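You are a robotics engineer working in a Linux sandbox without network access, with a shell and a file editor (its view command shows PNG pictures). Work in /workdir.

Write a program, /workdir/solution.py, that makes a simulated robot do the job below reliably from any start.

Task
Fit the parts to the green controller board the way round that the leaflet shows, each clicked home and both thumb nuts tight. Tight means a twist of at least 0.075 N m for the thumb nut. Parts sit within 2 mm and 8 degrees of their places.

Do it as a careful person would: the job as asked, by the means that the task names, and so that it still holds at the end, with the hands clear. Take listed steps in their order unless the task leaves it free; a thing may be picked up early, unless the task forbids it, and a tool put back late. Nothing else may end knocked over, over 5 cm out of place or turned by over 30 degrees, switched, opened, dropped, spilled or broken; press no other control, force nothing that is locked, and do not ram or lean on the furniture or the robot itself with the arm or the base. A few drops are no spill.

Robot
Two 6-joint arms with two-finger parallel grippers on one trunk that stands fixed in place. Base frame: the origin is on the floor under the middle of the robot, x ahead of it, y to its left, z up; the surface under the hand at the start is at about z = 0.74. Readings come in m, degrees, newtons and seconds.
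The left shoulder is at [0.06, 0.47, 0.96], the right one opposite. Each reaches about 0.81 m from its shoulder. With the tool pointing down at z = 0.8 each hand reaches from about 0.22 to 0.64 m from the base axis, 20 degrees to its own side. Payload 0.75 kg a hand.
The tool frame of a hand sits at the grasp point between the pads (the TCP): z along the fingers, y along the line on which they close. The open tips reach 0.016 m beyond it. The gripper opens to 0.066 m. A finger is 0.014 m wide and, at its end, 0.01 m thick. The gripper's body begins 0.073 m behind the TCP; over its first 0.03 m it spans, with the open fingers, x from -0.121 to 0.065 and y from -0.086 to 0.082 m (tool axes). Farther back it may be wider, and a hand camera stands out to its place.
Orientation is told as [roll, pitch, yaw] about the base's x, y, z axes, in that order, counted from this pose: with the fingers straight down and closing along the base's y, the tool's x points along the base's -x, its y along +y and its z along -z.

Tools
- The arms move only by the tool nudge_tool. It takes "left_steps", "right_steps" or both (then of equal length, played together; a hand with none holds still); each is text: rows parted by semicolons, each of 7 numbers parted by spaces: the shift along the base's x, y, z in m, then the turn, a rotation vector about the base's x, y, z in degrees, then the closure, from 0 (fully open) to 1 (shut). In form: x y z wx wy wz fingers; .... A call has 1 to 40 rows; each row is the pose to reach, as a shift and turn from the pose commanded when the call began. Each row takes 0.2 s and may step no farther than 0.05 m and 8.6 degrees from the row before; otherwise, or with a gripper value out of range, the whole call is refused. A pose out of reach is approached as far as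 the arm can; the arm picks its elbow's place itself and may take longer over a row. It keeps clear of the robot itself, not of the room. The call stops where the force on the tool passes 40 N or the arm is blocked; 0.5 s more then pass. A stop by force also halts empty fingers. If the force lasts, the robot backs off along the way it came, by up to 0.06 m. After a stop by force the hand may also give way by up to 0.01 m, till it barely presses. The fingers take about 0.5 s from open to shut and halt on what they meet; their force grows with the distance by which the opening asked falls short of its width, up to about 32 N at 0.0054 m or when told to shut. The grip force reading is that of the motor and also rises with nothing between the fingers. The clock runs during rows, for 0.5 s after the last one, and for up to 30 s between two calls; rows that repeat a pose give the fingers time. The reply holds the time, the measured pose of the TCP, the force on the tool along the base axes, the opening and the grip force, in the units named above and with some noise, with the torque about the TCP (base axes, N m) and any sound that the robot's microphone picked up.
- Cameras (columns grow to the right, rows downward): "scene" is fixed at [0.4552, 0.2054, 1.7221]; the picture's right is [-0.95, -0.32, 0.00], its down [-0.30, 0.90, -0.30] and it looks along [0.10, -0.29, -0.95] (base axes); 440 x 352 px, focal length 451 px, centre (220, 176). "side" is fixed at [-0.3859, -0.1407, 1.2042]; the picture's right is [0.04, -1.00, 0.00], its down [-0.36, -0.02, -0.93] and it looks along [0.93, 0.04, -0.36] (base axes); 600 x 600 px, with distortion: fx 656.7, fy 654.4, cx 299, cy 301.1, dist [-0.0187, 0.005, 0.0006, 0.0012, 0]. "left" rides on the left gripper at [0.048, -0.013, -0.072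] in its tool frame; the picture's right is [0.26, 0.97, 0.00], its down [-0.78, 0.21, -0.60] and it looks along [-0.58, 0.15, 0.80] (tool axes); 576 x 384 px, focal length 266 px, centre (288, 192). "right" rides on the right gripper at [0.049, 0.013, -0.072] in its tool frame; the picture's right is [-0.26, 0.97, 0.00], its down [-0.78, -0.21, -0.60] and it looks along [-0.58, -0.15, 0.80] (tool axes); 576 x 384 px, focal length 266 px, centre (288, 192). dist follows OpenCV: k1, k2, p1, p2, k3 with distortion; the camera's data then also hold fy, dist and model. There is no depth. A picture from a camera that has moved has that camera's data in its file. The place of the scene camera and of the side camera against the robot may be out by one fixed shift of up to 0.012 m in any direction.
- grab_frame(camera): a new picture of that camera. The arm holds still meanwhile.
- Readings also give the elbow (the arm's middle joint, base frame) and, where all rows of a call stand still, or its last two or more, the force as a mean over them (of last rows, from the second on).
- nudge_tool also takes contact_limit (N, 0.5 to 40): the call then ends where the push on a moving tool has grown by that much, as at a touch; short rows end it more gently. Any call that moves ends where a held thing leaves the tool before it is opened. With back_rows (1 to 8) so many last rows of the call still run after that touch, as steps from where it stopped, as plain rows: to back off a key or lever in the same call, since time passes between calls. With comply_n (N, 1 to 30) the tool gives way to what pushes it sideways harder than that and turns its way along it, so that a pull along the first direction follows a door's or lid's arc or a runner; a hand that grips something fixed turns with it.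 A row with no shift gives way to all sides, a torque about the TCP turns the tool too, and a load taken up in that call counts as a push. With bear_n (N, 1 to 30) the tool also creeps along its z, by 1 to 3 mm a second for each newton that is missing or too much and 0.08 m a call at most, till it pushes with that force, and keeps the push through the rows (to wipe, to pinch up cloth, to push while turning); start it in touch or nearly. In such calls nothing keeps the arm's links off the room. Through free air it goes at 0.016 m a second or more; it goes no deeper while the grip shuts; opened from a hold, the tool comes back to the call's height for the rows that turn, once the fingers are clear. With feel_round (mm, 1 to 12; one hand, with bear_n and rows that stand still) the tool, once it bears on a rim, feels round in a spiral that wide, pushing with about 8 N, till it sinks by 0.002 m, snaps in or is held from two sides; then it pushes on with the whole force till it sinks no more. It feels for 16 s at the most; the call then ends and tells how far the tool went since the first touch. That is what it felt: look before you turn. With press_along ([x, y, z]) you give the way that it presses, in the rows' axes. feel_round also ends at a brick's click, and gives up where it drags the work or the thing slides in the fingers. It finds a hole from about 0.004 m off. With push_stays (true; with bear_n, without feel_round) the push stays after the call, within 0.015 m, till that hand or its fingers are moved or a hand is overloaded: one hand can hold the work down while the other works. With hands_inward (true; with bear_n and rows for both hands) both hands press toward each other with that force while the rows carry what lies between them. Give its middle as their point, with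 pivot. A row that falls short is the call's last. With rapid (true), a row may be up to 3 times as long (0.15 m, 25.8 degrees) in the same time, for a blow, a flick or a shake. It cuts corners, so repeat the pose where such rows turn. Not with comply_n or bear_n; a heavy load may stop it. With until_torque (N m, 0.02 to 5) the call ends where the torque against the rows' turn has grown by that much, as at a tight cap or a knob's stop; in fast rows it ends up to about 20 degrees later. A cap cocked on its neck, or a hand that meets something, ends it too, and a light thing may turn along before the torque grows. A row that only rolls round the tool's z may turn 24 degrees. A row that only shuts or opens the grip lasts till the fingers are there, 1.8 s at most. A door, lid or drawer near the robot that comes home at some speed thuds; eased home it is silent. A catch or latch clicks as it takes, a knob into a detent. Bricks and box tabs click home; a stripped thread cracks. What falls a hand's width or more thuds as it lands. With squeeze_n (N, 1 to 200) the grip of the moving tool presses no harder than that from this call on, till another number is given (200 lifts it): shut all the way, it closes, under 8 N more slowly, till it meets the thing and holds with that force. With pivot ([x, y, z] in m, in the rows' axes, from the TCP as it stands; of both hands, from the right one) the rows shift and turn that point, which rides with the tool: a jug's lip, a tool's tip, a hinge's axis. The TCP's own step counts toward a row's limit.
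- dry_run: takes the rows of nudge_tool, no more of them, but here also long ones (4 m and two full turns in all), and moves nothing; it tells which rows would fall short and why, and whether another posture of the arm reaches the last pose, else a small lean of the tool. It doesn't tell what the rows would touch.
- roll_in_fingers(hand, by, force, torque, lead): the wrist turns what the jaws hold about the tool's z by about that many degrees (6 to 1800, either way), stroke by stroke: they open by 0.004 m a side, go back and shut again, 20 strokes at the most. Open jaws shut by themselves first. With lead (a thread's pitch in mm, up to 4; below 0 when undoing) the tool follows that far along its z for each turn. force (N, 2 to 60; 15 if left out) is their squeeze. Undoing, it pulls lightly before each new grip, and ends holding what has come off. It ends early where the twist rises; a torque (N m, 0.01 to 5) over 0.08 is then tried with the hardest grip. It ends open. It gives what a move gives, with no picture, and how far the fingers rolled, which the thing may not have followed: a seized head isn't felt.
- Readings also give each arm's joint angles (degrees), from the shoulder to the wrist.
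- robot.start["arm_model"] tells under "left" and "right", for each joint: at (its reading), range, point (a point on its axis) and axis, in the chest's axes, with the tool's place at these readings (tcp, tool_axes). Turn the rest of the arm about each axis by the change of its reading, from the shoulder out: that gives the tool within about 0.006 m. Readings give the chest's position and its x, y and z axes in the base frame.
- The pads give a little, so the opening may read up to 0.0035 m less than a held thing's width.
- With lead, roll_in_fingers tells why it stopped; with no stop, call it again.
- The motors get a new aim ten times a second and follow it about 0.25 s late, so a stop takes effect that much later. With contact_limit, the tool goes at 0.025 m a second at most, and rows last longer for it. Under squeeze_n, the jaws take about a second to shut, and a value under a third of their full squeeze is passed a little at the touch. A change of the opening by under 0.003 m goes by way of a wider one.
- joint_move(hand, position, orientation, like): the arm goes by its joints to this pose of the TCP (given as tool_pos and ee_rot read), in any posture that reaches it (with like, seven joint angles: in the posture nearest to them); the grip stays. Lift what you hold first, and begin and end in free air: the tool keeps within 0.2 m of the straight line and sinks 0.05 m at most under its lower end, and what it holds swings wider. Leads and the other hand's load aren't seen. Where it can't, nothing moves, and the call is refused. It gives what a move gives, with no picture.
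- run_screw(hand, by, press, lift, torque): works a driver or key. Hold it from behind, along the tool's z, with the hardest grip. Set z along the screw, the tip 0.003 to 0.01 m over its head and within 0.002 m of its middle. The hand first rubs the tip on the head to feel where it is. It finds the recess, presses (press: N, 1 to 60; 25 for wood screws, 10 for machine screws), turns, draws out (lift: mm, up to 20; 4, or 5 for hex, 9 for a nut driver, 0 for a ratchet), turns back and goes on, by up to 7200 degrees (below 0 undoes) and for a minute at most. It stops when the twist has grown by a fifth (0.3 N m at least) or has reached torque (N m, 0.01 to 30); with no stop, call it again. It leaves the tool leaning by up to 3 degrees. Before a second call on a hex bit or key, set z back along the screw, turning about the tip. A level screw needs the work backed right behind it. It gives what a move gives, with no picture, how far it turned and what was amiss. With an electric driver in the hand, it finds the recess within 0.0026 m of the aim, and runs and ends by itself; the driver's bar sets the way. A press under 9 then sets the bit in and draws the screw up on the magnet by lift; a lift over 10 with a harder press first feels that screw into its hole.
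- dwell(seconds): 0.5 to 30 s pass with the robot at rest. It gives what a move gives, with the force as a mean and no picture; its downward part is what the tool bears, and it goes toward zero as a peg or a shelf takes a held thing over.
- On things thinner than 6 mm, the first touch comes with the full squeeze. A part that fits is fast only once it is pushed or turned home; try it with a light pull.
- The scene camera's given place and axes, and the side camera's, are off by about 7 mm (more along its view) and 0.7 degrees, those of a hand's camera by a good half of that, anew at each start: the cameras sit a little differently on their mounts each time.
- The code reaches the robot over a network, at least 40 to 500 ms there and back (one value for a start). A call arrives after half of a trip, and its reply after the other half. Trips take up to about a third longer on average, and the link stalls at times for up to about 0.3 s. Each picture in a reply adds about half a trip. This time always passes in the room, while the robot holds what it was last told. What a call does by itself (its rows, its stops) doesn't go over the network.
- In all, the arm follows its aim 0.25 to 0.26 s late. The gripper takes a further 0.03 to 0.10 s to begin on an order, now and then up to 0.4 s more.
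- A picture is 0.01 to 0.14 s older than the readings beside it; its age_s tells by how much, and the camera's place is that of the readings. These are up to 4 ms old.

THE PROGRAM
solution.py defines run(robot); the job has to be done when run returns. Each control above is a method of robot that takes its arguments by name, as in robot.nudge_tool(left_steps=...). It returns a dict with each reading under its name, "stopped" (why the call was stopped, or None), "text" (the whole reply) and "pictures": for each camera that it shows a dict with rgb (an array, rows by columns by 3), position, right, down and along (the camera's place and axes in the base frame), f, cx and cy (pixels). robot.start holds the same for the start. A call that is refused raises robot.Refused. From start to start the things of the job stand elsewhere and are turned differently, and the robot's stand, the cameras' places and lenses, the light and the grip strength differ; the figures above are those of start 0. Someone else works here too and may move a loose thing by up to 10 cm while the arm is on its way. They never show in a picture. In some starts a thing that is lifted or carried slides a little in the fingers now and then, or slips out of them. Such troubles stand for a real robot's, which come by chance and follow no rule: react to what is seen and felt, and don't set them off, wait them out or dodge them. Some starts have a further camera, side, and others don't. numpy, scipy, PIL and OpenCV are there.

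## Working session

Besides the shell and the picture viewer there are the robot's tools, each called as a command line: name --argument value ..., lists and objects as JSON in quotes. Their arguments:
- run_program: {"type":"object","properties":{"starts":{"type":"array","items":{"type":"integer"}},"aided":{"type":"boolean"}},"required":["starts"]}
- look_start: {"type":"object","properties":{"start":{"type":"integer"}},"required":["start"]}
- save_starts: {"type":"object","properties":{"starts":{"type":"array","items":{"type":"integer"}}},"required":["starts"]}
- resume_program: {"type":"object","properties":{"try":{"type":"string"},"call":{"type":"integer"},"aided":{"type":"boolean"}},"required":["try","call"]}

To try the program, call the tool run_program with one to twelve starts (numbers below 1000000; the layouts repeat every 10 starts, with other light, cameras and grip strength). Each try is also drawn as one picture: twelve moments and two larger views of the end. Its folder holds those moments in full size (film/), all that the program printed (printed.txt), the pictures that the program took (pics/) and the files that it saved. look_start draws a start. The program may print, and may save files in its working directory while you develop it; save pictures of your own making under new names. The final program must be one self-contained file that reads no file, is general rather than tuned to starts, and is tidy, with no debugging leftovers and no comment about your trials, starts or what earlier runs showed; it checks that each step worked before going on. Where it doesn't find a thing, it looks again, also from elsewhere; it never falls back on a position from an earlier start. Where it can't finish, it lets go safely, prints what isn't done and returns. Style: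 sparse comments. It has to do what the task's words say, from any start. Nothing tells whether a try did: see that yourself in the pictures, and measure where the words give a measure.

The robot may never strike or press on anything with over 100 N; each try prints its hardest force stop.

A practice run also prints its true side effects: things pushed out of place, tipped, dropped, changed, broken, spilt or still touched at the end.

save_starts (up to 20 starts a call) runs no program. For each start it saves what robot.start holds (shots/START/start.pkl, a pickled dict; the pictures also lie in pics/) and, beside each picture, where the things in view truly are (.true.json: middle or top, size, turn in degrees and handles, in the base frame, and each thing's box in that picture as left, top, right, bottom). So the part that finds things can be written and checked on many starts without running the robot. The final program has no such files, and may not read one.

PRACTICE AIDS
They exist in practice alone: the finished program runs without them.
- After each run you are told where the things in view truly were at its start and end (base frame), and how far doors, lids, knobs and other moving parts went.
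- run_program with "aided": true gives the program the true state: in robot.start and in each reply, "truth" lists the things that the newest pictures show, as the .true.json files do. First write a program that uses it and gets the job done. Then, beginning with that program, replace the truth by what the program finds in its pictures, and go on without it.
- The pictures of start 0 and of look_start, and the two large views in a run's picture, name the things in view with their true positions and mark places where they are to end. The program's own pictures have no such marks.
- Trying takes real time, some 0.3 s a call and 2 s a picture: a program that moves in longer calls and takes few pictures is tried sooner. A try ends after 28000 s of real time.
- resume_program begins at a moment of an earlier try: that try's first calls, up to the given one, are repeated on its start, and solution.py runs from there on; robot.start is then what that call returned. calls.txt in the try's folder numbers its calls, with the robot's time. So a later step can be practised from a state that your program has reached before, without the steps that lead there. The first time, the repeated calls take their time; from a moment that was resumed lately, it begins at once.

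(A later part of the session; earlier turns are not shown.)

```bash
cd /workdir; ls; ls src tmp; wc -l src/*.py
```

```text
__pycache__
bmap.py
bmap2.py
bmap3.py
bmap4.py
bmap5.py
calib.py
carve.py
crops.py
dev.py
fing.py
fing2.py
mont.py
pdata.py
pics
plot.py
pshow.py
rig.py
runs
sh2.py
shots
show.py
solution.py
src
start0
tmp
vis.py
xh.py
src:
__pycache__
board.py
geometry.py
hand.py
match.py
plan.py
scene.py
shapes.py
survey.py
view.py
work.py

tmp:
a.txt
b.txt
b1.py
b2.py
bposes.pkl
btrue.pkl
d1.py
d1.txt
d2.py
d3.py
d4.py
d5.py
d6.py
d7.py
d8.py
e1.py
e2.py
e3.py
e4.py
f1.py
f2.py
fing.pkl
fr.py
fr2.py
fr3.py
g1.py
g2.py
g3.py
g4.py
h1.py
h2.py
h3.py
h4.py
h5.py
h6.py
h7.py
h8.py
i1.py
j1.py
j2.py
j3.pkl
j3.py
jt.py
k.py
l1.py
lay.py
m.png
m1.py
m2.png
mem.txt
mosaic.npy
p1.py
pviews.pkl
pviews2.pkl
pviews_old.pkl
rows.pkl
sol_full.py
sol_res.py
sol_sub.py
src_ctx6
sum.py
v1.py
vias.npy
  219 src/board.py
  122 src/geometry.py
  189 src/hand.py
  122 src/match.py
  128 src/plan.py
  164 src/scene.py
   96 src/shapes.py
  231 src/survey.py
   87 src/view.py
  442 src/work.py
 1800 total
```

```bash
cd /workdir; cat src/work.py
```

```text
from plan import *

# The leaflet's order, with each part's seat in the board's frame.
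Step = namedtuple('Step', 'name x y z')
STEPS = [Step(*step) for step in (
    ('driver', -84, 47, 2.5), ('driver', -44, 47, 2.5), ('driver', -4, 47, 2.5), ('relay', 42, 47, 2.5),
    ('relay', 88, 47, 2.5), ('processor', -72, 2, 2.5), ('radio', -16, 2, 2.5), ('display', 62, -2, 2.5),
    ('nut', 29, -2, 17), ('nut', 95, -2, 17), ('wide terminal', -82, -48, 0), ('narrow terminal', -34, -48, 0),
    ('fuse', 18, -48, 0), ('knob', 78, -48, 7))]
TIGHT = 0.09  # N m


def note(*things):
    pass


def tag(text):
    pass


def found(match, shape):
    return match.share > 0.35 and match.score > 0.06 * shape.radius ** 2


def triangulated(shape, T, views):
    """The pose that suits all the views, the last of them most; they also tell the error in its height."""
    T = refine(shape, T, close_ups(shape, T, views), level_grid(3, 0.1), steps=(3,)).T
    rows, wanted = [(0, 0, 1)], [0]
    for view, doubt in zip(views[::-1], (0.22, 0.35, 0.45)):
        sight = view.camera[:3, 3] - apply(T, shape.centre)
        seen = best_shift(shape, T, close_ups(shape, T, [view]), level_grid(4, 0.1)).T
        rows += list(np.c_[np.eye(2), -sight[:2] / sight[2]] / doubt)
        wanted += list((seen - T)[:2, 3] / doubt)
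    return shifted(T, np.linalg.lstsq(np.array(rows), wanted, rcond=None)[0].clip(-3, 3))


def squared(held, grasp, shape):
    """A part's pose in the tool's frame once the pads have centred it and turned it parallel."""
    ideal = inv(grasp.hold)
    centre = apply(ideal, shape.centre)
    pitched = turned(ideal, centre, rotvec(held @ grasp.hold) * (0, 1, 0))
    return shifted(pitched, (apply(held, shape.centre) - centre) * (1, 0, 1))


def load_shift(hand, view):
    """How far the held part is from its assumed place, in the one direction that the camera can tell."""
    load = hand.load
    way = np.cross((0, 1, 0), load.centre - hand.mount[:3, 3])
    way /= norm(way)
    patch = Patch(view, hand.mount, load.centre, load.shape.radius + 7, load.shape.radius / 45)
    match = best_shift(load.shape, load.T, [patch], level_grid(5, 0.1) @ (way, (0, 0.3, 0), (0, 0, 0)))
    note('  hand', match.score, match.share, (match.T - load.T)[:3, 3] @ way)
    return way * ((match.T - load.T)[:3, 3] @ way)


class Handler(Planner):
    """Picks parts up and puts them down."""

    def inspect(self, part):
        """Look at a loose part and its neighbours from close by."""
        hands = [hand for hand in self.hands if hand.sightings]
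        hands.sort(key=lambda hand: max(norm(part.centre - SHOULDER[hand.side]), 650) + 30 * (hand is self.helper))
        tag('inspect ' + part.name)
        view = self.look_at(hands[0], part.centre, 135)
        if view is None:
            return []
        view = view.without([BEAM, self.leaflet])
        match = search(part.shape, part.T, [view], 10)[0]
        note('inspect', part.name, match.score, match.share, untwist(inv(part.T) @ match.T)[[0, 1, 5]])
        if found(match, part.shape):
            part.T, part.score, part.share = match
        else:
            self.doubt(part)
        self.observe([view], upright(SHAPES), 0.3)
        if part not in self.loose:
            raise Setback('the %s is not where it was' % part.name)
        return [view]

    def opening(self, part, T):
        """A width at which the fingers pass between a part and its neighbours."""
        gap = self.gauge(part, table=False)
        least = 2 * np.abs(apply(inv(T) @ part.T, gripped(part.name))[:, 1]).max()

        def room(width):
            points = np.vstack([apply(lifted(T, height), finger_points(width)) for height in (0, 8)])
            return min(gap(points), (width - least) / 2, 6.5) - width / 1000

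        return max(np.arange(min(least + 5, OPEN - 1), OPEN, 2), key=room)

    def sight(self, hand, part, views):
        """Check on a part that the hand is about to grip, and add the picture to the views of it."""
        view = hand.look().without([BEAM, self.leaflet])
        match = refine(part.shape, part.T, close_ups(part.shape, part.T, [view], 8), level_grid(6, 0.2))
        change = untwist(inv(part.T) @ match.T)
        note('  sight', match.score, match.share, change[[0, 1, 5]])
        if not found(match, part.shape) or norm(change[:2]) > 5.5 or abs(change[5]) > 9:
            self.doubt(part)
            raise Setback('the %s is not where it was' % part.name)
        part.T = match.T
        views.append(view)
        return triangulated(part.shape, part.T, views)

    def pick(self, part, plan, views):
        hand, grasp = plan.hand, plan.grasp
        hold = inv(part.T) @ plan.start @ grasp.hold
        views = [view for view in views if view.hand is hand]
        width = self.opening(part, part.T @ hold)
        tag('hover ' + part.name)
        hand.grip(width)
        self.travel(hand, lifted(part.T @ hold, 35))
        T = self.sight(hand, part, views)
        tag('down ' + part.name)
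        error = hand.descend(T @ hold, 1.4)
        note('  down', error, T[2, 3] - TABLE)
        if norm(error) > 3:
            raise Setback('the fingers did not get round the %s' % part.name)
        T = self.sight(hand, part, views)
        tag('shut ' + part.name)
        hand.grip(0)
        note('  width', hand.width - grasp.width, T[2, 3] - TABLE)
        if not -2.8 < hand.width - grasp.width < (1 if plan.final else 12):
            hand.grip(width)
            raise Setback('the grip on the %s failed' % part.name)
        self.loose.remove(part)
        hand.load = Part(part.name, squared(inv(hand.tool) @ T @ hold @ inv(grasp.hold), grasp, part.shape))
        hand.load.T = shifted(hand.load.T, load_shift(hand, hand.look()))
        hand.line(hand.pose_at(self.raised(hand, hand.tool, CARRY)))

    def bring(self, hand, place, pushed=False):
        """Carry the held part to well above a place and see whether it has slid; returns the view from there."""
        tag('carry')
        self.travel(hand, hand.pose_at(self.raised(hand, place @ inv(hand.load.T), CARRY)))
        tag('over ' + hand.load.name)
        view = hand.look()
        shift, down = load_shift(hand, view), -hand.tool[2, :3] * (1, 0, 1)
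        if pushed and norm(shift) > 1.2:
            raise Setback('the %s was pushed out of place in the fingers' % hand.load.name)
        if norm(shift) > 0.6 and shift @ down > 0:
            slide = down * min(shift @ shift / (shift @ down), 6)
            shift = slide + shift * (1 - slide @ shift / (shift @ shift))
            note('SLID', norm(slide))
        hand.load.T = shifted(hand.load.T, shift)
        return view

    def release(self, hand, T, spare):
        part = Part(hand.load.name, T)
        hand.rest()
        hand.load = None
        hand.grip(hand.width + spare)
        return part

    def set_down(self, hand, place):
        tag('stage')
        self.bring(hand, place)
        note('  set down', hand.descend(lifted(place @ inv(hand.load.T), 1), 3))
        hand.glide(lifted(place @ inv(hand.load.T), -1.5))
        self.loose.append(self.release(hand, place, 14))
        self.loose[-1].score = np.inf
        hand.rise(30)

    def put_back(self, hand):
        """Leave the held part on a free spot of the table."""
        part = Part(hand.load.name, hand.tool @ hand.load.T)
        held, next_time = Grasp(inv(hand.load.T), hand.width + 3, 0), min(grasps(part.name), key=cost_of)
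        place = self.staging(part, self.gauge(), hand, held, next_time)[1]
        if place is None:
            raise Setback('there is no room to put the %s down' % part.name)
        self.set_down(hand, place)


class Fitter(Handler):
    """Fits parts to the board."""

    def seat_seen(self, view, seat):
        """A seat's pose as the board's print shows it from here."""
        marks = register(view, self.board, 2)
        local = seat if marks is None else view.camera @ inv(marks[0]) @ inv(self.board) @ seat
        note('  board', marks and len(marks[1][0]), untwist(inv(seat) @ local))
        return local if norm((local - seat)[:3, 3]) < 3 else seat

    def push(self, hand, T, force):
        """Push down towards T, harder step by step, until something snaps or the force is reached."""
        for more in (0, 5, 5, 5, 5, 5, 5):
            if hand.snapped or hand.force[2] > force:
                break
            hand.glide(T, push=more)
            note('   ', more, (hand.tool - T)[:3, 3] @ self.board[:3, :3], hand.force[2], hand.snapped)

    def insert(self, hand, seat):
        """Bring the held part into its socket or onto its stud; after a miss, aim where that most likely lies."""
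        name, fit = hand.load.name, FITS[hand.load.name]
        spots = level_grid(4, 0.25)
        odds = (1 + (norm(spots, axis=2) / 2) ** 2) ** -2.5
        for attempt in range(3 if name == 'nut' else 5):
            place = self.seat_seen(self.bring(hand, seat, attempt > 0), seat)
            T = place @ inv(hand.load.T)
            aside = spots[np.unravel_index(blur(odds, 4).argmax(), odds.shape)]
            aim, hand.snapped = shifted(T, aside), False
            note('  over', hand.descend(lifted(aim, fit.depth + 1.5)), aside)
            tag('push ' + name)
            hand.glide(lifted(aim, fit.depth - 3), 0.4)
            note('    in', (hand.tool - T)[:3, 3] @ self.board[:3, :3], hand.force[2])
            self.push(hand, aim, 9 if name == 'nut' else 18)
            off = (hand.tool - T)[:3, 3]
            if self.on_thread(hand) if name == 'nut' else hand.snapped or off[2] < 2.5:
                return self.release(hand, place, 8)
            note('MISS')
            odds *= 1 - 0.85 * (norm((spots - off)[..., :2], axis=2) < 1.3)
            hand.rest()
            hand.line(lifted(aim, 30))
        raise Setback('the %s did not go in' % name)

    def on_thread(self, hand):
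        """Give the nut a first turn and try it with a light pull."""
        start = hand.tool[2, 3]
        hand.spin(min(hand.aim[5] + 100, self.spin_room(hand, hand.aim)[1]))
        hand.rest()
        for _ in range(6):
            hand.rise(3)
            note('    pull', hand.tool[2, 3] - start, hand.force[2])
            if hand.tool[2, 3] - start > 2.5:
                return False
            if hand.force[2] < -13:
                return True
        return False

    def in_place(self, hand, part):
        """Whether the hand's camera shows the part on its seat."""
        tag('left ' + part.name)
        match = best_shift(part.shape, part.T, close_ups(part.shape, part.T, [hand.look()], 8), level_grid(6, 0.2))
        note('  placed', match.score / part.shape.radius ** 2, match.share, (inv(part.T) @ match.T)[:2, 3])
        return match.share > 0.25 and norm(match.T - part.T) < 4.5

    def spin_room(self, hand, q):
        """The widest range of the wrist's roll in which the gripper keeps clear of everything."""
        gap, rolls = self.gauge(), np.arange(-150, 151, 10)
        runs = ndimage.label([self.room(gap, hand.pose_at(np.r_[q[:5], roll]), BODY) > 8 for roll in rolls])[0]
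        if runs.astype(bool).sum() < 4:
            raise Setback('there is no room to turn the nut')
        return rolls[runs == np.bincount(runs)[1:].argmax() + 1][[0, -1]]

    def take_nut(self, hand, T, roll):
        """Let go of the nut, roll the wrist back and grip it anew."""
        hand.grip(25)
        hand.spin(roll)
        if norm((T - hand.tool)[:3, 3] * (0.9, 0.9, 1)) > 1.7:
            hand.line(lifted(T, 30))
            note('  centre', hand.descend(T))
            hand.rest()
        hand.grip(0)
        note('   grip', hand.width, (hand.tool - T)[:3, 3])
        if not 13 < hand.width < 18:
            raise Setback('the fingers missed the nut')

    def tighten(self, hand, nut):
        """Run the nut down stroke by stroke, until it stands up to more than the twist asked for."""
        tag('tighten')
        for lean in np.arange(0, 7, 1.5):
            T = tool_pose(apply(nut.T, (0, 0, 6 + lean / 6)), heading(hand.outward(nut.centre)), lean)
            q = hand.solve(T @ pose(None, (0, 0, -13.6)))
            if q[2] > 42:
                break
        first, last = self.spin_room(hand, q)
        T = hand.pose_at(np.r_[q[:5], first]) @ pose(None, (-0.5, 0, 0))
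        note('  strokes', lean, q, first, last)
        hand.grip(25)
        self.travel(hand, lifted(T, 30))
        tight = False
        for _ in range(int(3300 / (last - first)) + 1):
            self.take_nut(hand, T, first)
            if nut.turned < 1190:
                hand.spin(last)
            else:
                tight = hand.meets_twist(last, TIGHT)
            nut.turned += last - first
            note('     ', nut.turned, tight, hand.aim[5], hand.reply[hand.side + '_ft_torque'][2])
            if tight and nut.turned > 2390:
                # A stop on torque turns the wrist back a little, so the last stroke is a plain one.
                hand.rest()
                self.take_nut(hand, T, first)
                hand.spin(min(first + 150, last))
                break
            if tight:
                hand.rest()
        hand.grip(25)
        hand.rise(30)
        return tight

    def press(self, hand, part):
        """Press a part home with the fingertips."""
        tag('press ' + part.name)
        gap = self.gauge()
        choice = min((self.choose(hand, gap, part.shape, part.T, grasp) for grasp in presses(part.name)),
                     key=lambda choice: choice.cost + choice.grasp.cost)
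        if choice.cost == np.inf:
            raise Setback('there is no room to press the %s home' % part.name)
        T = choice.place @ choice.grasp.hold
        self.travel(hand, lifted(T, 35))
        hand.grip(choice.grasp.width)
        hand.snapped = False
        note('  press', 180 - tilt(T), hand.descend(lifted(T, 5), 1.3))
        hand.glide(lifted(T, 1), 0.4)
        self.push(hand, T, 26)
        hand.line(lifted(T, 30))
        return hand.snapped

    def calibrate_helper(self):
        hand = self.helper
        tag('helper')
        x = 40 * np.sign(apply(inv(self.board), SHOULDER[hand.side])[0])
        board = None
        for spins in ((120, 150), (-30, 0, 30), (-120, -150), (-90, 90)):
            view = self.look_at(hand, apply(self.board, (x, -10, 0)), 200, spins=spins)
            if view is None:
                continue
            if board is None:
                seen = spot_board(view)[1]
                seen = seen if seen[:3, 0] @ self.board[:3, 0] > 0 else seen @ pose(rz(180))
            marks = register(view, seen if board is None else board, 12 if board is None else 8)
            note('helper', marks and len(marks[1][0]))
            if marks:
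                hand.sightings.append((view.joints, marks[1]))
                board = calibrate(hand, seen if board is None else board, True)
        if board is None:
            raise Setback('the second hand could not see the board')
        self.join_frames(board)

    def join_frames(self, board):
        """Find both waists' errors from where each arm sees the board."""
        def apart(turns):
            A, B = (turned(T, SHOULDER[hand.side], (0, 0, turn))
                    for T, hand, turn in zip((self.board, board), (self.main, self.helper), turns))
            return np.r_[untwist(inv(A) @ B)[[0, 1, 5]] / (2, 2, 0.3), turns / 2]

        turns = least_squares(apart, np.zeros(2)).x
        note('waists', turns, apart(turns)[:3] * (2, 2, 0.3))
        self.main.offsets[0] += turns[0]
        self.helper.offsets[0] += turns[1]
        change = turned(pose(), SHOULDER[self.main.side], (0, 0, turns[0]))
        self.board, self.leaflet = change @ self.board, (change @ self.leaflet[0], *self.leaflet[1:])
        self.ground = [apply(change, (*point, 0))[:2] for point in self.ground]
        for part in self.loose + self.fitted:
            part.T = change @ part.T

    def fetch(self, step):
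        """Move a loose part one stage on: to a better spot on the table, or onto its seat."""
        seat = self.board @ pose(None, step[1:])
        plan, part = min(((self.plan(part, seat), part) for part in self.seek(step.name)),
                         key=lambda pair: pair[0].cost + 6 * self.doubted(pair[1]))
        if plan.hand is self.helper and not self.helper.sightings:
            return self.calibrate_helper()
        views = self.inspect(part)
        plan = self.plan(part, seat)
        note('plan', step.name, plan.hand.side, plan.final, plan.cost, 180 - tilt(plan.grasp.hold), part.centre)
        if plan.cost == np.inf:
            self.doubts.append(copy(part))
            raise Setback('the %s is out of reach' % step.name)
        if not plan.hand.sightings:
            return self.calibrate_helper()
        self.pick(part, plan, views)
        if not plan.final:
            return self.set_down(plan.hand, plan.goal)
        self.placed[step] = self.insert(plan.hand, plan.goal)
        plan.hand.rise(30)
        self.placed[step].home = plan.hand.snapped and step.name != 'nut'
        if not self.in_place(plan.hand, self.placed[step]) and not self.placed[step].home:
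            note('ASTRAY')

    def free_hand(self):
        """Get the working hand up and empty, whatever it was doing."""
        hand = self.active
        if hand is None:
            return
        tag('free')
        if hand.load:
            hand.grip(0)
            if hand.width < 6:
                note('LOST')
                hand.load, self.seen = None, 0 * self.seen
        elif hand.closure == 1 and hand.width > 6:
            hand.grip(hand.width + 9)
        if hand.tool[2, 3] < CARRY - 10:
            hand.line(hand.pose_at(self.raised(hand, hand.tool, CARRY)))
        if hand.load:
            self.put_back(hand)

    def done(self, step):
        return step in self.placed and self.placed[step].home

    def fit(self, step):
        """Work on one step until it is done or has gone wrong too often."""
        self.failures, self.doubts = [], []
        note('STEP', STEPS.index(step), step.name)
        for _ in range(10):
            try:
                self.free_hand()
                part = self.placed.get(step)
                if part is None:
                    self.fetch(step)
                else:
                    part.home = (self.tighten if step.name == 'nut' else self.press)(self.main, part)
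            except Exception as setback:
                note('SETBACK', setback)
                self.failures.append(self.trying)
            if self.done(step):
                return

    def withdraw(self):
        for _ in range(4):
            try:
                self.free_hand()
                if self.active:
                    self.park(self.active)
                return
            except Setback as setback:
                note('SETBACK', setback)
                self.failures.append(self.trying)
        print('The hand could not be cleared.')

    def work(self):
        self.wake()
        self.find_board()
        note(self.main.side, self.main.offsets, self.main.mount_shift, self.board[:3, 3], heading(self.board[:3, 0]))
        tag('survey')
        self.survey()
        note(' '.join('%s:%d' % (p.name[:3], p.score) for p in self.loose))
        display = next(step for step in STEPS if step.name == 'display')
        for step in STEPS * 2:
            if not self.done(step) and (step.name != 'nut' or self.done(display)):
                self.fit(step)


def run(robot):
    fitter = Fitter(robot)
    try:
        fitter.work()
    except Setback as setback:
        print('Stopped: %s.' % setback)
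    finally:
        fitter.withdraw()
    missing = ['%s at (%d, %d)' % step[:3] for step in STEPS if not fitter.done(step)]
    print('Not done: %s.' % ', '.join(missing) if missing else 'All parts are home and both nuts are tight.')
```

```bash
cd /workdir; cat src/geometry.py src/shapes.py src/view.py src/match.py
```

```text
import re
from collections import namedtuple
from copy import copy
from functools import lru_cache
from itertools import product
from operator import attrgetter

import cv2
import numpy as np
from scipy import ndimage
from scipy.optimize import least_squares
from scipy.spatial import ConvexHull
from scipy.spatial.transform import Rotation

# Lengths are in millimetres and angles in degrees; poses are 4x4 matrices.

inv = np.linalg.inv
norm = np.linalg.norm
DOWN = np.diag([-1.0, 1.0, -1.0])
SHOULDER = {'left': np.array([60.0, 470.0, 960.0]), 'right': np.array([60.0, -470.0, 960.0])}
UPPER_ARM, FOREARM, WRIST_TO_TCP, KINK = 305.85, 300.0, 199.7, 11.227


def rz(a):
    c, s = np.cos(np.radians(a)), np.sin(np.radians(a))
    return np.array([[c, -s, 0], [s, c, 0], [0, 0, 1]])


def ry(a):
    c, s = np.cos(np.radians(a)), np.sin(np.radians(a))
    return np.array([[c, 0, s], [0, 1, 0], [-s, 0, c]])


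def rotation(vector):
    return cv2.Rodrigues(np.radians(np.asarray(vector, float)))[0]


def rotvec(R):
    return Rotation.from_matrix(R[:3, :3]).as_rotvec(degrees=True)


def pose(R=None, p=(0, 0, 0)):
    T = np.eye(4)
    T[:3, 3] = p
    if R is not None:
        T[:3, :3] = R
    return T


def twist(x):
    return pose(rotation(x[3:6]), x[:3])


def untwist(T):
    return np.r_[T[:3, 3], rotvec(T)]


def shifted(T, d):
    return pose(T[:3, :3], T[:3, 3] + d)


def lifted(T, dz):
    return shifted(T, (0, 0, dz))


def apply(T, points):
    return np.asarray(points, float) @ T[:3, :3].T + T[:3, 3]


def wrap(a):
    return (a + 180) % 360 - 180


def heading(v):
    return np.degrees(np.arctan2(v[1], v[0]))


def tilt(T):
    return np.degrees(np.arccos(np.clip(T[2, 2], -1, 1)))


def box_skin(low, high, step):
    axes = [np.linspace(a, b, int((b - a) / step) + 2) for a, b in zip(low, high)]
    points = np.stack(np.meshgrid(*axes), -1).reshape(-1, 3)
    return points[((points == low) | (points == high)).any(1)]


def tool_pose(p, yaw, lean=0.0):
    """Fingers down, then leant so that they point ahead along yaw with the camera underneath."""
    return pose(rz(yaw) @ ry(-lean) @ DOWN, p)


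def forward(side, q):
    base = rz(q[0])
    fore = base @ ry(q[1] + q[2])
    R = fore @ rz(q[3]) @ ry(q[4]) @ rz(q[5])
    upper = (base @ ry(q[1] + KINK))[:, 2]
    return pose(R, SHOULDER[side] + UPPER_ARM * upper + FOREARM * fore[:, 2] + WRIST_TO_TCP * R[:, 2])


def inverse(side, T):
    """Waist, shoulder, elbow, forearm roll, wrist pitch and wrist roll; stretched out if too far."""
    w = T[:3, 3] - WRIST_TO_TCP * T[:3, 2] - SHOULDER[side]
    c = np.clip((w @ w - UPPER_ARM ** 2 - FOREARM ** 2) / (2 * UPPER_ARM * FOREARM), -1, 1)
    bend = np.arccos(c)
    upper = np.arctan2(np.hypot(w[0], w[1]), w[2])
    upper -= np.arctan2(FOREARM * np.sin(bend), UPPER_ARM + FOREARM * c)
    q = [heading(w), np.degrees(upper) - KINK, np.degrees(bend) + KINK]
    M = (rz(q[0]) @ ry(q[1] + q[2])).T @ T[:3, :3]
    roll, pitch, spin = heading(M[:, 2]), tilt(M), heading((-M[2, 0], M[2, 1]))
    if abs(roll) > 90:
        roll, pitch, spin = wrap(roll + 180), -pitch, wrap(spin + 180)
    return np.array(q + [roll, pitch, spin])


def jacobian(side, q):
    T = forward(side, q)
    columns = []
    for step in np.eye(6) * 0.01:
        U = forward(side, q + step)
        columns.append(np.r_[U[:3, 3] - T[:3, 3], rotvec(U @ inv(T))] / 0.01)
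    return np.array(columns).T
from geometry import *

# Colours are relative to the table's.
BLACK, METAL, WHITE = (0.15, 0.15, 0.15), (0.8, 0.8, 0.8), (1.05, 1.05, 1.05)
PURPLE, ORANGE, BLUE = (0.35, 0.15, 0.5), (1.0, 0.42, 0.15), (0.08, 0.27, 0.75)
RED, GREEN, YELLOW = (0.8, 0.12, 0.1), (0.25, 0.65, 0.33), (0.95, 0.75, 0.15)
BRASS, TARNISH = (0.85, 0.6, 0.17), (0.32, 0.22, 0.07)
SCREEN, DARK = (0.07, 0.12, 0.19), (0.22, 0.22, 0.22)


def block(x0, x1, y0, y1, z0, z1, colour=BLACK):
    return np.array([(x, y, z) for x in (x0, x1) for y in (y0, y1) for z in (z0, z1)], float), colour


def slab(x, y, length, width, z0, z1, colour=BLACK):
    return block(x - length / 2, x + length / 2, y - width / 2, y + width / 2, z0, z1, colour)


def drum(x, y, radius, z0, z1, colour=BLACK, top=None):
    angles = np.linspace(0, 2 * np.pi, 24 if radius > 5 else 12, endpoint=False)
    return np.array([(x + r * np.cos(a), y + r * np.sin(a), z)
                     for r, z in ((radius, z0), (top or radius, z1)) for a in angles]), colour


class Shape:
    """A union of coloured convex solids that looks the same after a turn by period (0: by any turn)."""

    def __init__(self, *solids, period=360):
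        self.period = period
        self.solids = [(corners, np.unique(ConvexHull(corners).equations.round(6) + 0.0, axis=0), np.array(colour))
                       for corners, colour in solids]
        self.corners = np.vstack([corners for corners, _ in solids])
        self.low, self.high = self.corners.min(0), self.corners.max(0)
        self.centre, self.radius = (self.low + self.high) / 2, norm(self.high - self.low) / 2

    def draw(self, T, u, v):
        """What the rays (u, v, 1) from the origin see of the shape at T, before white."""
        picture = np.ones((len(v), len(u), 3), np.float32)
        nearest = np.zeros(picture.shape[:2], np.float32)
        for corners, planes, colour in self.solids:
            p = apply(T, corners)
            rows, cols = (slice(*np.searchsorted(ticks, [flat.min(), flat.max()]))
                          for ticks, flat in ((v, p[:, 1] / p[:, 2]), (u, p[:, 0] / p[:, 2])))
            seen = planes @ inv(T)
            a, b, c = (-seen[:, :3] / (seen[:, 3:] + 1e-9)).astype(np.float32).T[..., None, None]
            closeness = a * u[cols] + (b * v[rows, None] + c)
            front = seen[:, 3] > 0
            entry = closeness[front].min(0)
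            hit = entry > np.maximum(closeness[~front].max(0), nearest[rows, cols])
            shade = 0.8 + planes[front, :3] @ (0.06, 0.03, 0.2)
            picture[rows, cols][hit] = shade[closeness[front].argmin(0)[hit], None] * colour
            nearest[rows, cols][hit] = entry[hit]
        return picture

    def distance(self, points):
        return np.min([(planes[:, :3] @ points.T + planes[:, 3:]).max(0) for _, planes, _ in self.solids], 0)


def finger(sign, width, length=45.0):
    corners = [(x, sign * (width / 2 + y), 15.6 - up) for up in (0, length)
               for x in (8.2 + 0.2 * up, -1.5 - 0.36 * up) for y in (0.1 * up, 2.25 + 0.44 * up)]
    return np.array(corners), BLACK


def module(length, width, rows, colour, *on_top):
    """A circuit card that stands on rows of pins."""
    under = [slab(0, y, span, 2.5, 6, 8.5) for y, span in rows]
    pins = [slab(0, y, span - 2, 0.6, 0, 6, BRASS) for y, span in rows]
    return Shape(slab(0, 0, length, width, 8.5, 10.1, colour), *on_top, *under, *pins)


def terminal(poles):
    xs = 5 * (np.arange(poles) - (poles - 1) / 2)
    return Shape(slab(0, -2, 5 * poles, 15, 8, 23, GREEN), slab(0, 0, 5 * poles - 1, 8, 0, 8, GREEN),
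                 *[drum(x, -4, 1.9, 22, 23.1, METAL) for x in xs],
                 *[slab(x, -9.4, 3, 0.3, 12, 16) for x in xs])


SHAPES = {
    'driver': module(20.6, 15.6, [(6.35, 20), (-6.35, 20)], PURPLE, drum(-7, 0, 1.7, 10.1, 12.2, METAL),
                     *[slab(3.5, y, 12, 0.9, 10.1, 22, METAL) for y in (-4, -1.3, 1.3, 4)]),
    'relay': Shape(slab(0, 0, 28, 13, 5.6, 30.5, ORANGE), slab(10, 0, 3, 13.1, 6.6, 30.55, WHITE),
                   slab(-9, 0, 1, 8, 0, 6, METAL), slab(9, 0, 1, 5, 0, 6, METAL)),
    'processor': module(44, 19, [(7.6, 38), (-7.6, 38)], BLUE, slab(-19.3, 0, 9, 7.6, 10.1, 14.1, METAL),
                        slab(3, 0, 7, 7, 10.1, 11.1), slab(14, 0, 4, 4, 10.1, 12, METAL)),
    'radio': module(22, 17, [(6.35, 15), (-6.35, 15)], RED, slab(-4, 0, 11, 9, 10.1, 13, METAL),
                    drum(7, 0, 2.1, 10.1, 23)),
    'display': module(80, 34, [(13, 30), (-13, 10)], BLACK, slab(0, 0, 42, 22, 10.1, 16, WHITE),
                      slab(0, 1.7, 37.6, 15, 15, 16.05, SCREEN), *[drum(x, 0, 3.5, 9, 10.15, DARK) for x in (-33, 33)]),
    'nut': Shape(drum(0, 0, 8.5, 4.1, 13.2, BRASS), drum(0, 0, 5.5, 0, 4.1, TARNISH), drum(0, 0, 2.9, 12, 13.25, TARNISH),
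                 period=0),
    'wide terminal': terminal(4),
    'narrow terminal': terminal(2),
    'fuse': Shape(slab(0, 0, 14, 12, 0, 22, YELLOW), slab(0, 0, 9, 7, 21, 22.05, METAL), period=180),
    'knob': Shape(drum(0, 0, 11, 0, 16, (0.8, 0.8, 0.8)), drum(0, 0, 10.4, 15, 17, (1.7, 1.7, 1.7)), period=0),
}
from shapes import *

FOCAL, MIDDLE, SIZE = 266.5, np.array([287.5, 191.5]), (576, 384)
MOUNT = {'left': twist([48.3, -12.75, -72.8, -31.18, -23.97, 72.42]),
         'right': twist([48.3, 12.75, -72.8, -25.72, -33.35, 100.78])}


def project(camera, points):
    p = apply(inv(camera), points)
    return p[..., :2] / np.maximum(p[..., 2:], 1e-3) * FOCAL + MIDDLE


def rays(camera, pixels):
    flat = (np.asarray(pixels, float) - MIDDLE) / FOCAL
    return flat @ camera[:3, :2].T + camera[:3, 2]


def on_level(camera, pixels, z):
    d = rays(camera, pixels)
    return camera[:3, 3] + d * (z - camera[2, 3]) / d[..., 2:]


def sample(image, pixels, border=cv2.BORDER_REPLICATE):
    grid = np.clip(pixels, -1e4, 1e4).astype(np.float32)
    if grid.ndim == 2:
        return sample(image, grid[None], border)[0]
    return cv2.remap(image, grid, None, cv2.INTER_LINEAR, borderMode=border)


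def blur(image, sigma):
    return cv2.GaussianBlur(image, (0, 0), sigma)


def across(runs):
    return runs[..., ::-1] * (1, -1) / (norm(runs, axis=-1, keepdims=True) + 1e-9)


def white_of(rgb):
    """The commonest of the pale tints in a picture."""
    pixels = cv2.resize(rgb, None, fx=0.125, fy=0.125, interpolation=cv2.INTER_AREA).reshape(-1, 3) + 1.0
    tints = pixels / pixels.mean(1, keepdims=True)
    weights = np.minimum(pixels.mean(1), 80) ** 2 * (pixels.max(1) < 250) + 1e-6
    white = np.ones(3)
    for spread in (0.25, 0.15, 0.1, 0.07, 0.05):
        white = np.average(tints, 0, weights * np.exp(-0.5 * (norm(tints - white, axis=1) / spread) ** 2) + 1e-30)
    return white.astype(np.float32)


class View:
    """A hand camera's picture, with the joint readings at the time."""

    def __init__(self, hand, picture, width):
        self.hand, self.width, self.rgb = hand, width, picture['rgb']
        axes = np.array([picture['right'], picture['down'], picture['along']]).T
        camera = pose(Rotation.from_matrix(axes).as_matrix(), np.array(picture['position']) * 1000)
        self.joints = inverse(hand.side, camera @ inv(MOUNT[hand.side]))
        self.white = white_of(self.rgb)
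        self.clear = np.ones(self.rgb.shape[:2], np.uint8)
        for sign in (1, -1):
            corners = project(hand.mount, finger(sign, width, 70)[0])
            cv2.fillConvexPoly(self.clear, cv2.convexHull(corners.astype(np.int32)), 0)
        self.clear = cv2.erode(self.clear, np.ones((7, 7)))

    @property
    def tool(self):
        return forward(self.hand.side, self.joints + self.hand.offsets)

    @property
    def camera(self):
        return self.tool @ self.hand.mount

    def image(self):
        return self.rgb.astype(np.float32)

    def without(self, boxes):
        """A copy in which these boxes, like the fingers, count as hiding the scene."""
        view = copy(self)
        view.clear = self.clear.copy()
        for T, low, high in boxes:
            points = apply(inv(self.camera) @ T, box_skin(low, high, 50))
            points = points[points[:, 2] > 15]
            if len(points):
                cv2.fillConvexPoly(view.clear, cv2.convexHull(project(pose(), points).astype(np.int32)), 0)
        return view

    def shows(self, pixels):
        return sample(self.clear, pixels, cv2.BORDER_CONSTANT).astype(np.float32)
from view import *

OPPONENT = np.array([[0.71, -0.71, 0], [0.41, 0.41, -0.82]], np.float32).T


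def features(rgb):
    """Hue and edge direction, which both change little with the light."""
    tint = rgb @ OPPONENT / (rgb.mean(2, keepdims=True) + 0.12)
    logs = np.log(rgb + 0.08)
    gx, gy = (cv2.Sobel(logs, cv2.CV_32F, *order, scale=1 / 8) for order in ((1, 0), (0, 1)))
    xx, yy, xy = ((a * b).sum(2) for a, b in ((gx, gx), (gy, gy), (gx, gy)))
    edges = np.dstack([xx - yy, 2 * xy]) / (xx + yy + 0.008)[..., None]
    return np.dstack([tint * 0.9 / np.sqrt(0.3 + (tint ** 2).sum(2, keepdims=True)), 0.7 * edges])


class Patch:
    """A piece of a picture round a point, as a camera turned towards that point would show it."""

    def __init__(self, view, camera, centre, radius, cell):
        ahead = centre - camera[:3, 3]
        self.distance = norm(ahead)
        right = np.cross(camera[:3, 1], ahead)
        right /= norm(right)
        ahead = ahead / self.distance
        self.frame = pose(np.array([right, np.cross(ahead, right), ahead]).T, camera[:3, 3])
        self.cell = max(cell, 0.8 * self.distance / FOCAL)
        self.half = int(radius / self.cell) + 3
        self.ticks = np.arange(-self.half, self.half + 1) * self.cell / self.distance
        u, v = np.meshgrid(self.ticks, self.ticks)
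        pixels = project(camera, apply(self.frame, np.dstack([u, v, np.ones_like(u)])))
        soft = 0.5 * self.cell * FOCAL / self.distance
        self.rgb = sample(blur(view.image(), soft), pixels) / view.white
        glare = cv2.erode(np.float32(sample(view.rgb, pixels).min(2) > 240), np.ones((4, 4)))
        self.usable = (view.shows(pixels) * (1 - glare))[..., None]
        self.rgb /= np.percentile(self.rgb.mean(2), 60) + 1e-3
        self.features = features(blur(self.rgb, 0.5)) * self.usable

    def draw(self, shape, T):
        """The shape's picture, and the row and column of its corner."""
        place = inv(self.frame) @ T
        corners = apply(place, shape.corners)
        cells = corners[:, 1::-1] / corners[:, 2:] * self.distance / self.cell + self.half
        low, high = np.floor(cells.min(0)).astype(int) - 3, np.ceil(cells.max(0)).astype(int) + 4
        v, u = ((np.arange(a, b, 0.5, dtype=np.float32) - 0.25 - self.half) * self.cell / self.distance
                for a, b in zip(low, high))
        return blur(cv2.resize(shape.draw(place, u, v), None, fx=0.5, fy=0.5, interpolation=cv2.INTER_AREA), 0.75), low

    def scores(self, shape, T, reach):
        """For each shift of up to reach cells: the match, the edges found and the edges expected."""
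        picture, corner = self.draw(shape, T)
        wanted = features(picture)
        size = (wanted.shape[1] + 2 * reach, wanted.shape[0] + 2 * reach)
        shift = np.float32([[1, 0, reach - corner[1]], [0, 1, reach - corner[0]]])
        seen, usable = (cv2.warpAffine(image, shift, size, flags=cv2.INTER_NEAREST)
                        for image in (self.features, self.usable))
        shared, energy = (np.dstack([cv2.matchTemplate(*pair, cv2.TM_CCORR) for pair in pairs]) for pairs in (
            zip(np.dsplit(seen, 2), np.dsplit(wanted, 2)),
            [(usable, (half ** 2).sum(2)) for half in np.dsplit(wanted, 2)]))
        return np.dstack([(2 * shared - 0.6 * energy).sum(2), shared[..., 1], energy[..., 1]]) * self.cell ** 2

    def cells(self, points):
        p = apply(inv(self.frame), points)
        return p[..., :2] / p[..., 2:] * self.distance / self.cell


Match = namedtuple('Match', 'T score share')
score_of = attrgetter('score')


def level_grid(reach, step):
    ticks = np.arange(-reach, reach + step / 2, step)
    x, y = np.meshgrid(ticks, ticks)
    return np.dstack([x, y, 0 * x])


def turned(T, centre, turn):
    return pose(None, centre) @ pose(rotation(turn)) @ pose(None, -centre) @ T


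def best_shift(shape, T, patches, shifts):
    total, centre = 0, apply(T, shape.centre)
    for patch in patches:
        moves = patch.cells(centre + shifts) - patch.cells(centre)
        reach = int(np.abs(moves).max()) + 3
        total += cv2.remap(patch.scores(shape, T, reach), (moves + reach).astype(np.float32), None, cv2.INTER_CUBIC)
    best = np.unravel_index(total[..., 0].argmax(), total.shape[:2])
    score, found, expected = total[best] / len(patches)
    return Match(shifted(T, shifts[best]), score, found / (expected + 8))


def best_turn(shape, T, patches, shifts, axis, angles):
    centre = apply(T, shape.centre)
    return [best_shift(shape, turned(T, centre, np.multiply(axis, angle)), patches, shifts) for angle in angles]


def refine(shape, T, patches, shifts, axis=(0, 0, 1), steps=(8, 4)):
    for step in steps if shape.period or tilt(T) > 1 else ():
        a, b, c = best_turn(shape, T, patches, shifts, axis, (-step, 0, step))
        turn = step * np.clip((c.score - a.score) / max(2 * (2 * b.score - a.score - c.score), 1e-6), -1.2, 1.2)
        T = best_turn(shape, b.T, patches, shifts, axis, [turn])[0].T
    return best_shift(shape, T, patches, shifts)


def close_ups(shape, T, views, reach=4, cells=45):
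    return [Patch(view, view.camera, apply(T, shape.centre), shape.radius + reach, shape.radius / cells)
            for view in views]


def turns(shape, T, step):
    return np.arange(0, (shape.period or 1) if tilt(T) < 1 else 360, step)


def search(shape, T, views, reach):
    """The best matches of the shape on its level near T, in any heading."""
    angles = turns(shape, T, 12)
    trials = best_turn(shape, T, close_ups(shape, T, views, reach, 22), level_grid(reach, shape.radius / 22),
                       (0, 0, 1), angles)
    scores = np.array([trial.score for trial in trials])
    peaks = [i for i in np.argsort(-scores) if scores[i] >= max(np.roll(scores, 1)[i], np.roll(scores, -1)[i])]
    patches = close_ups(shape, trials[peaks[0]].T, views)
    return sorted((refine(shape, trials[i].T, patches, level_grid(2.5, 0.1)) for i in peaks[:3]),
                  key=score_of, reverse=True)
```

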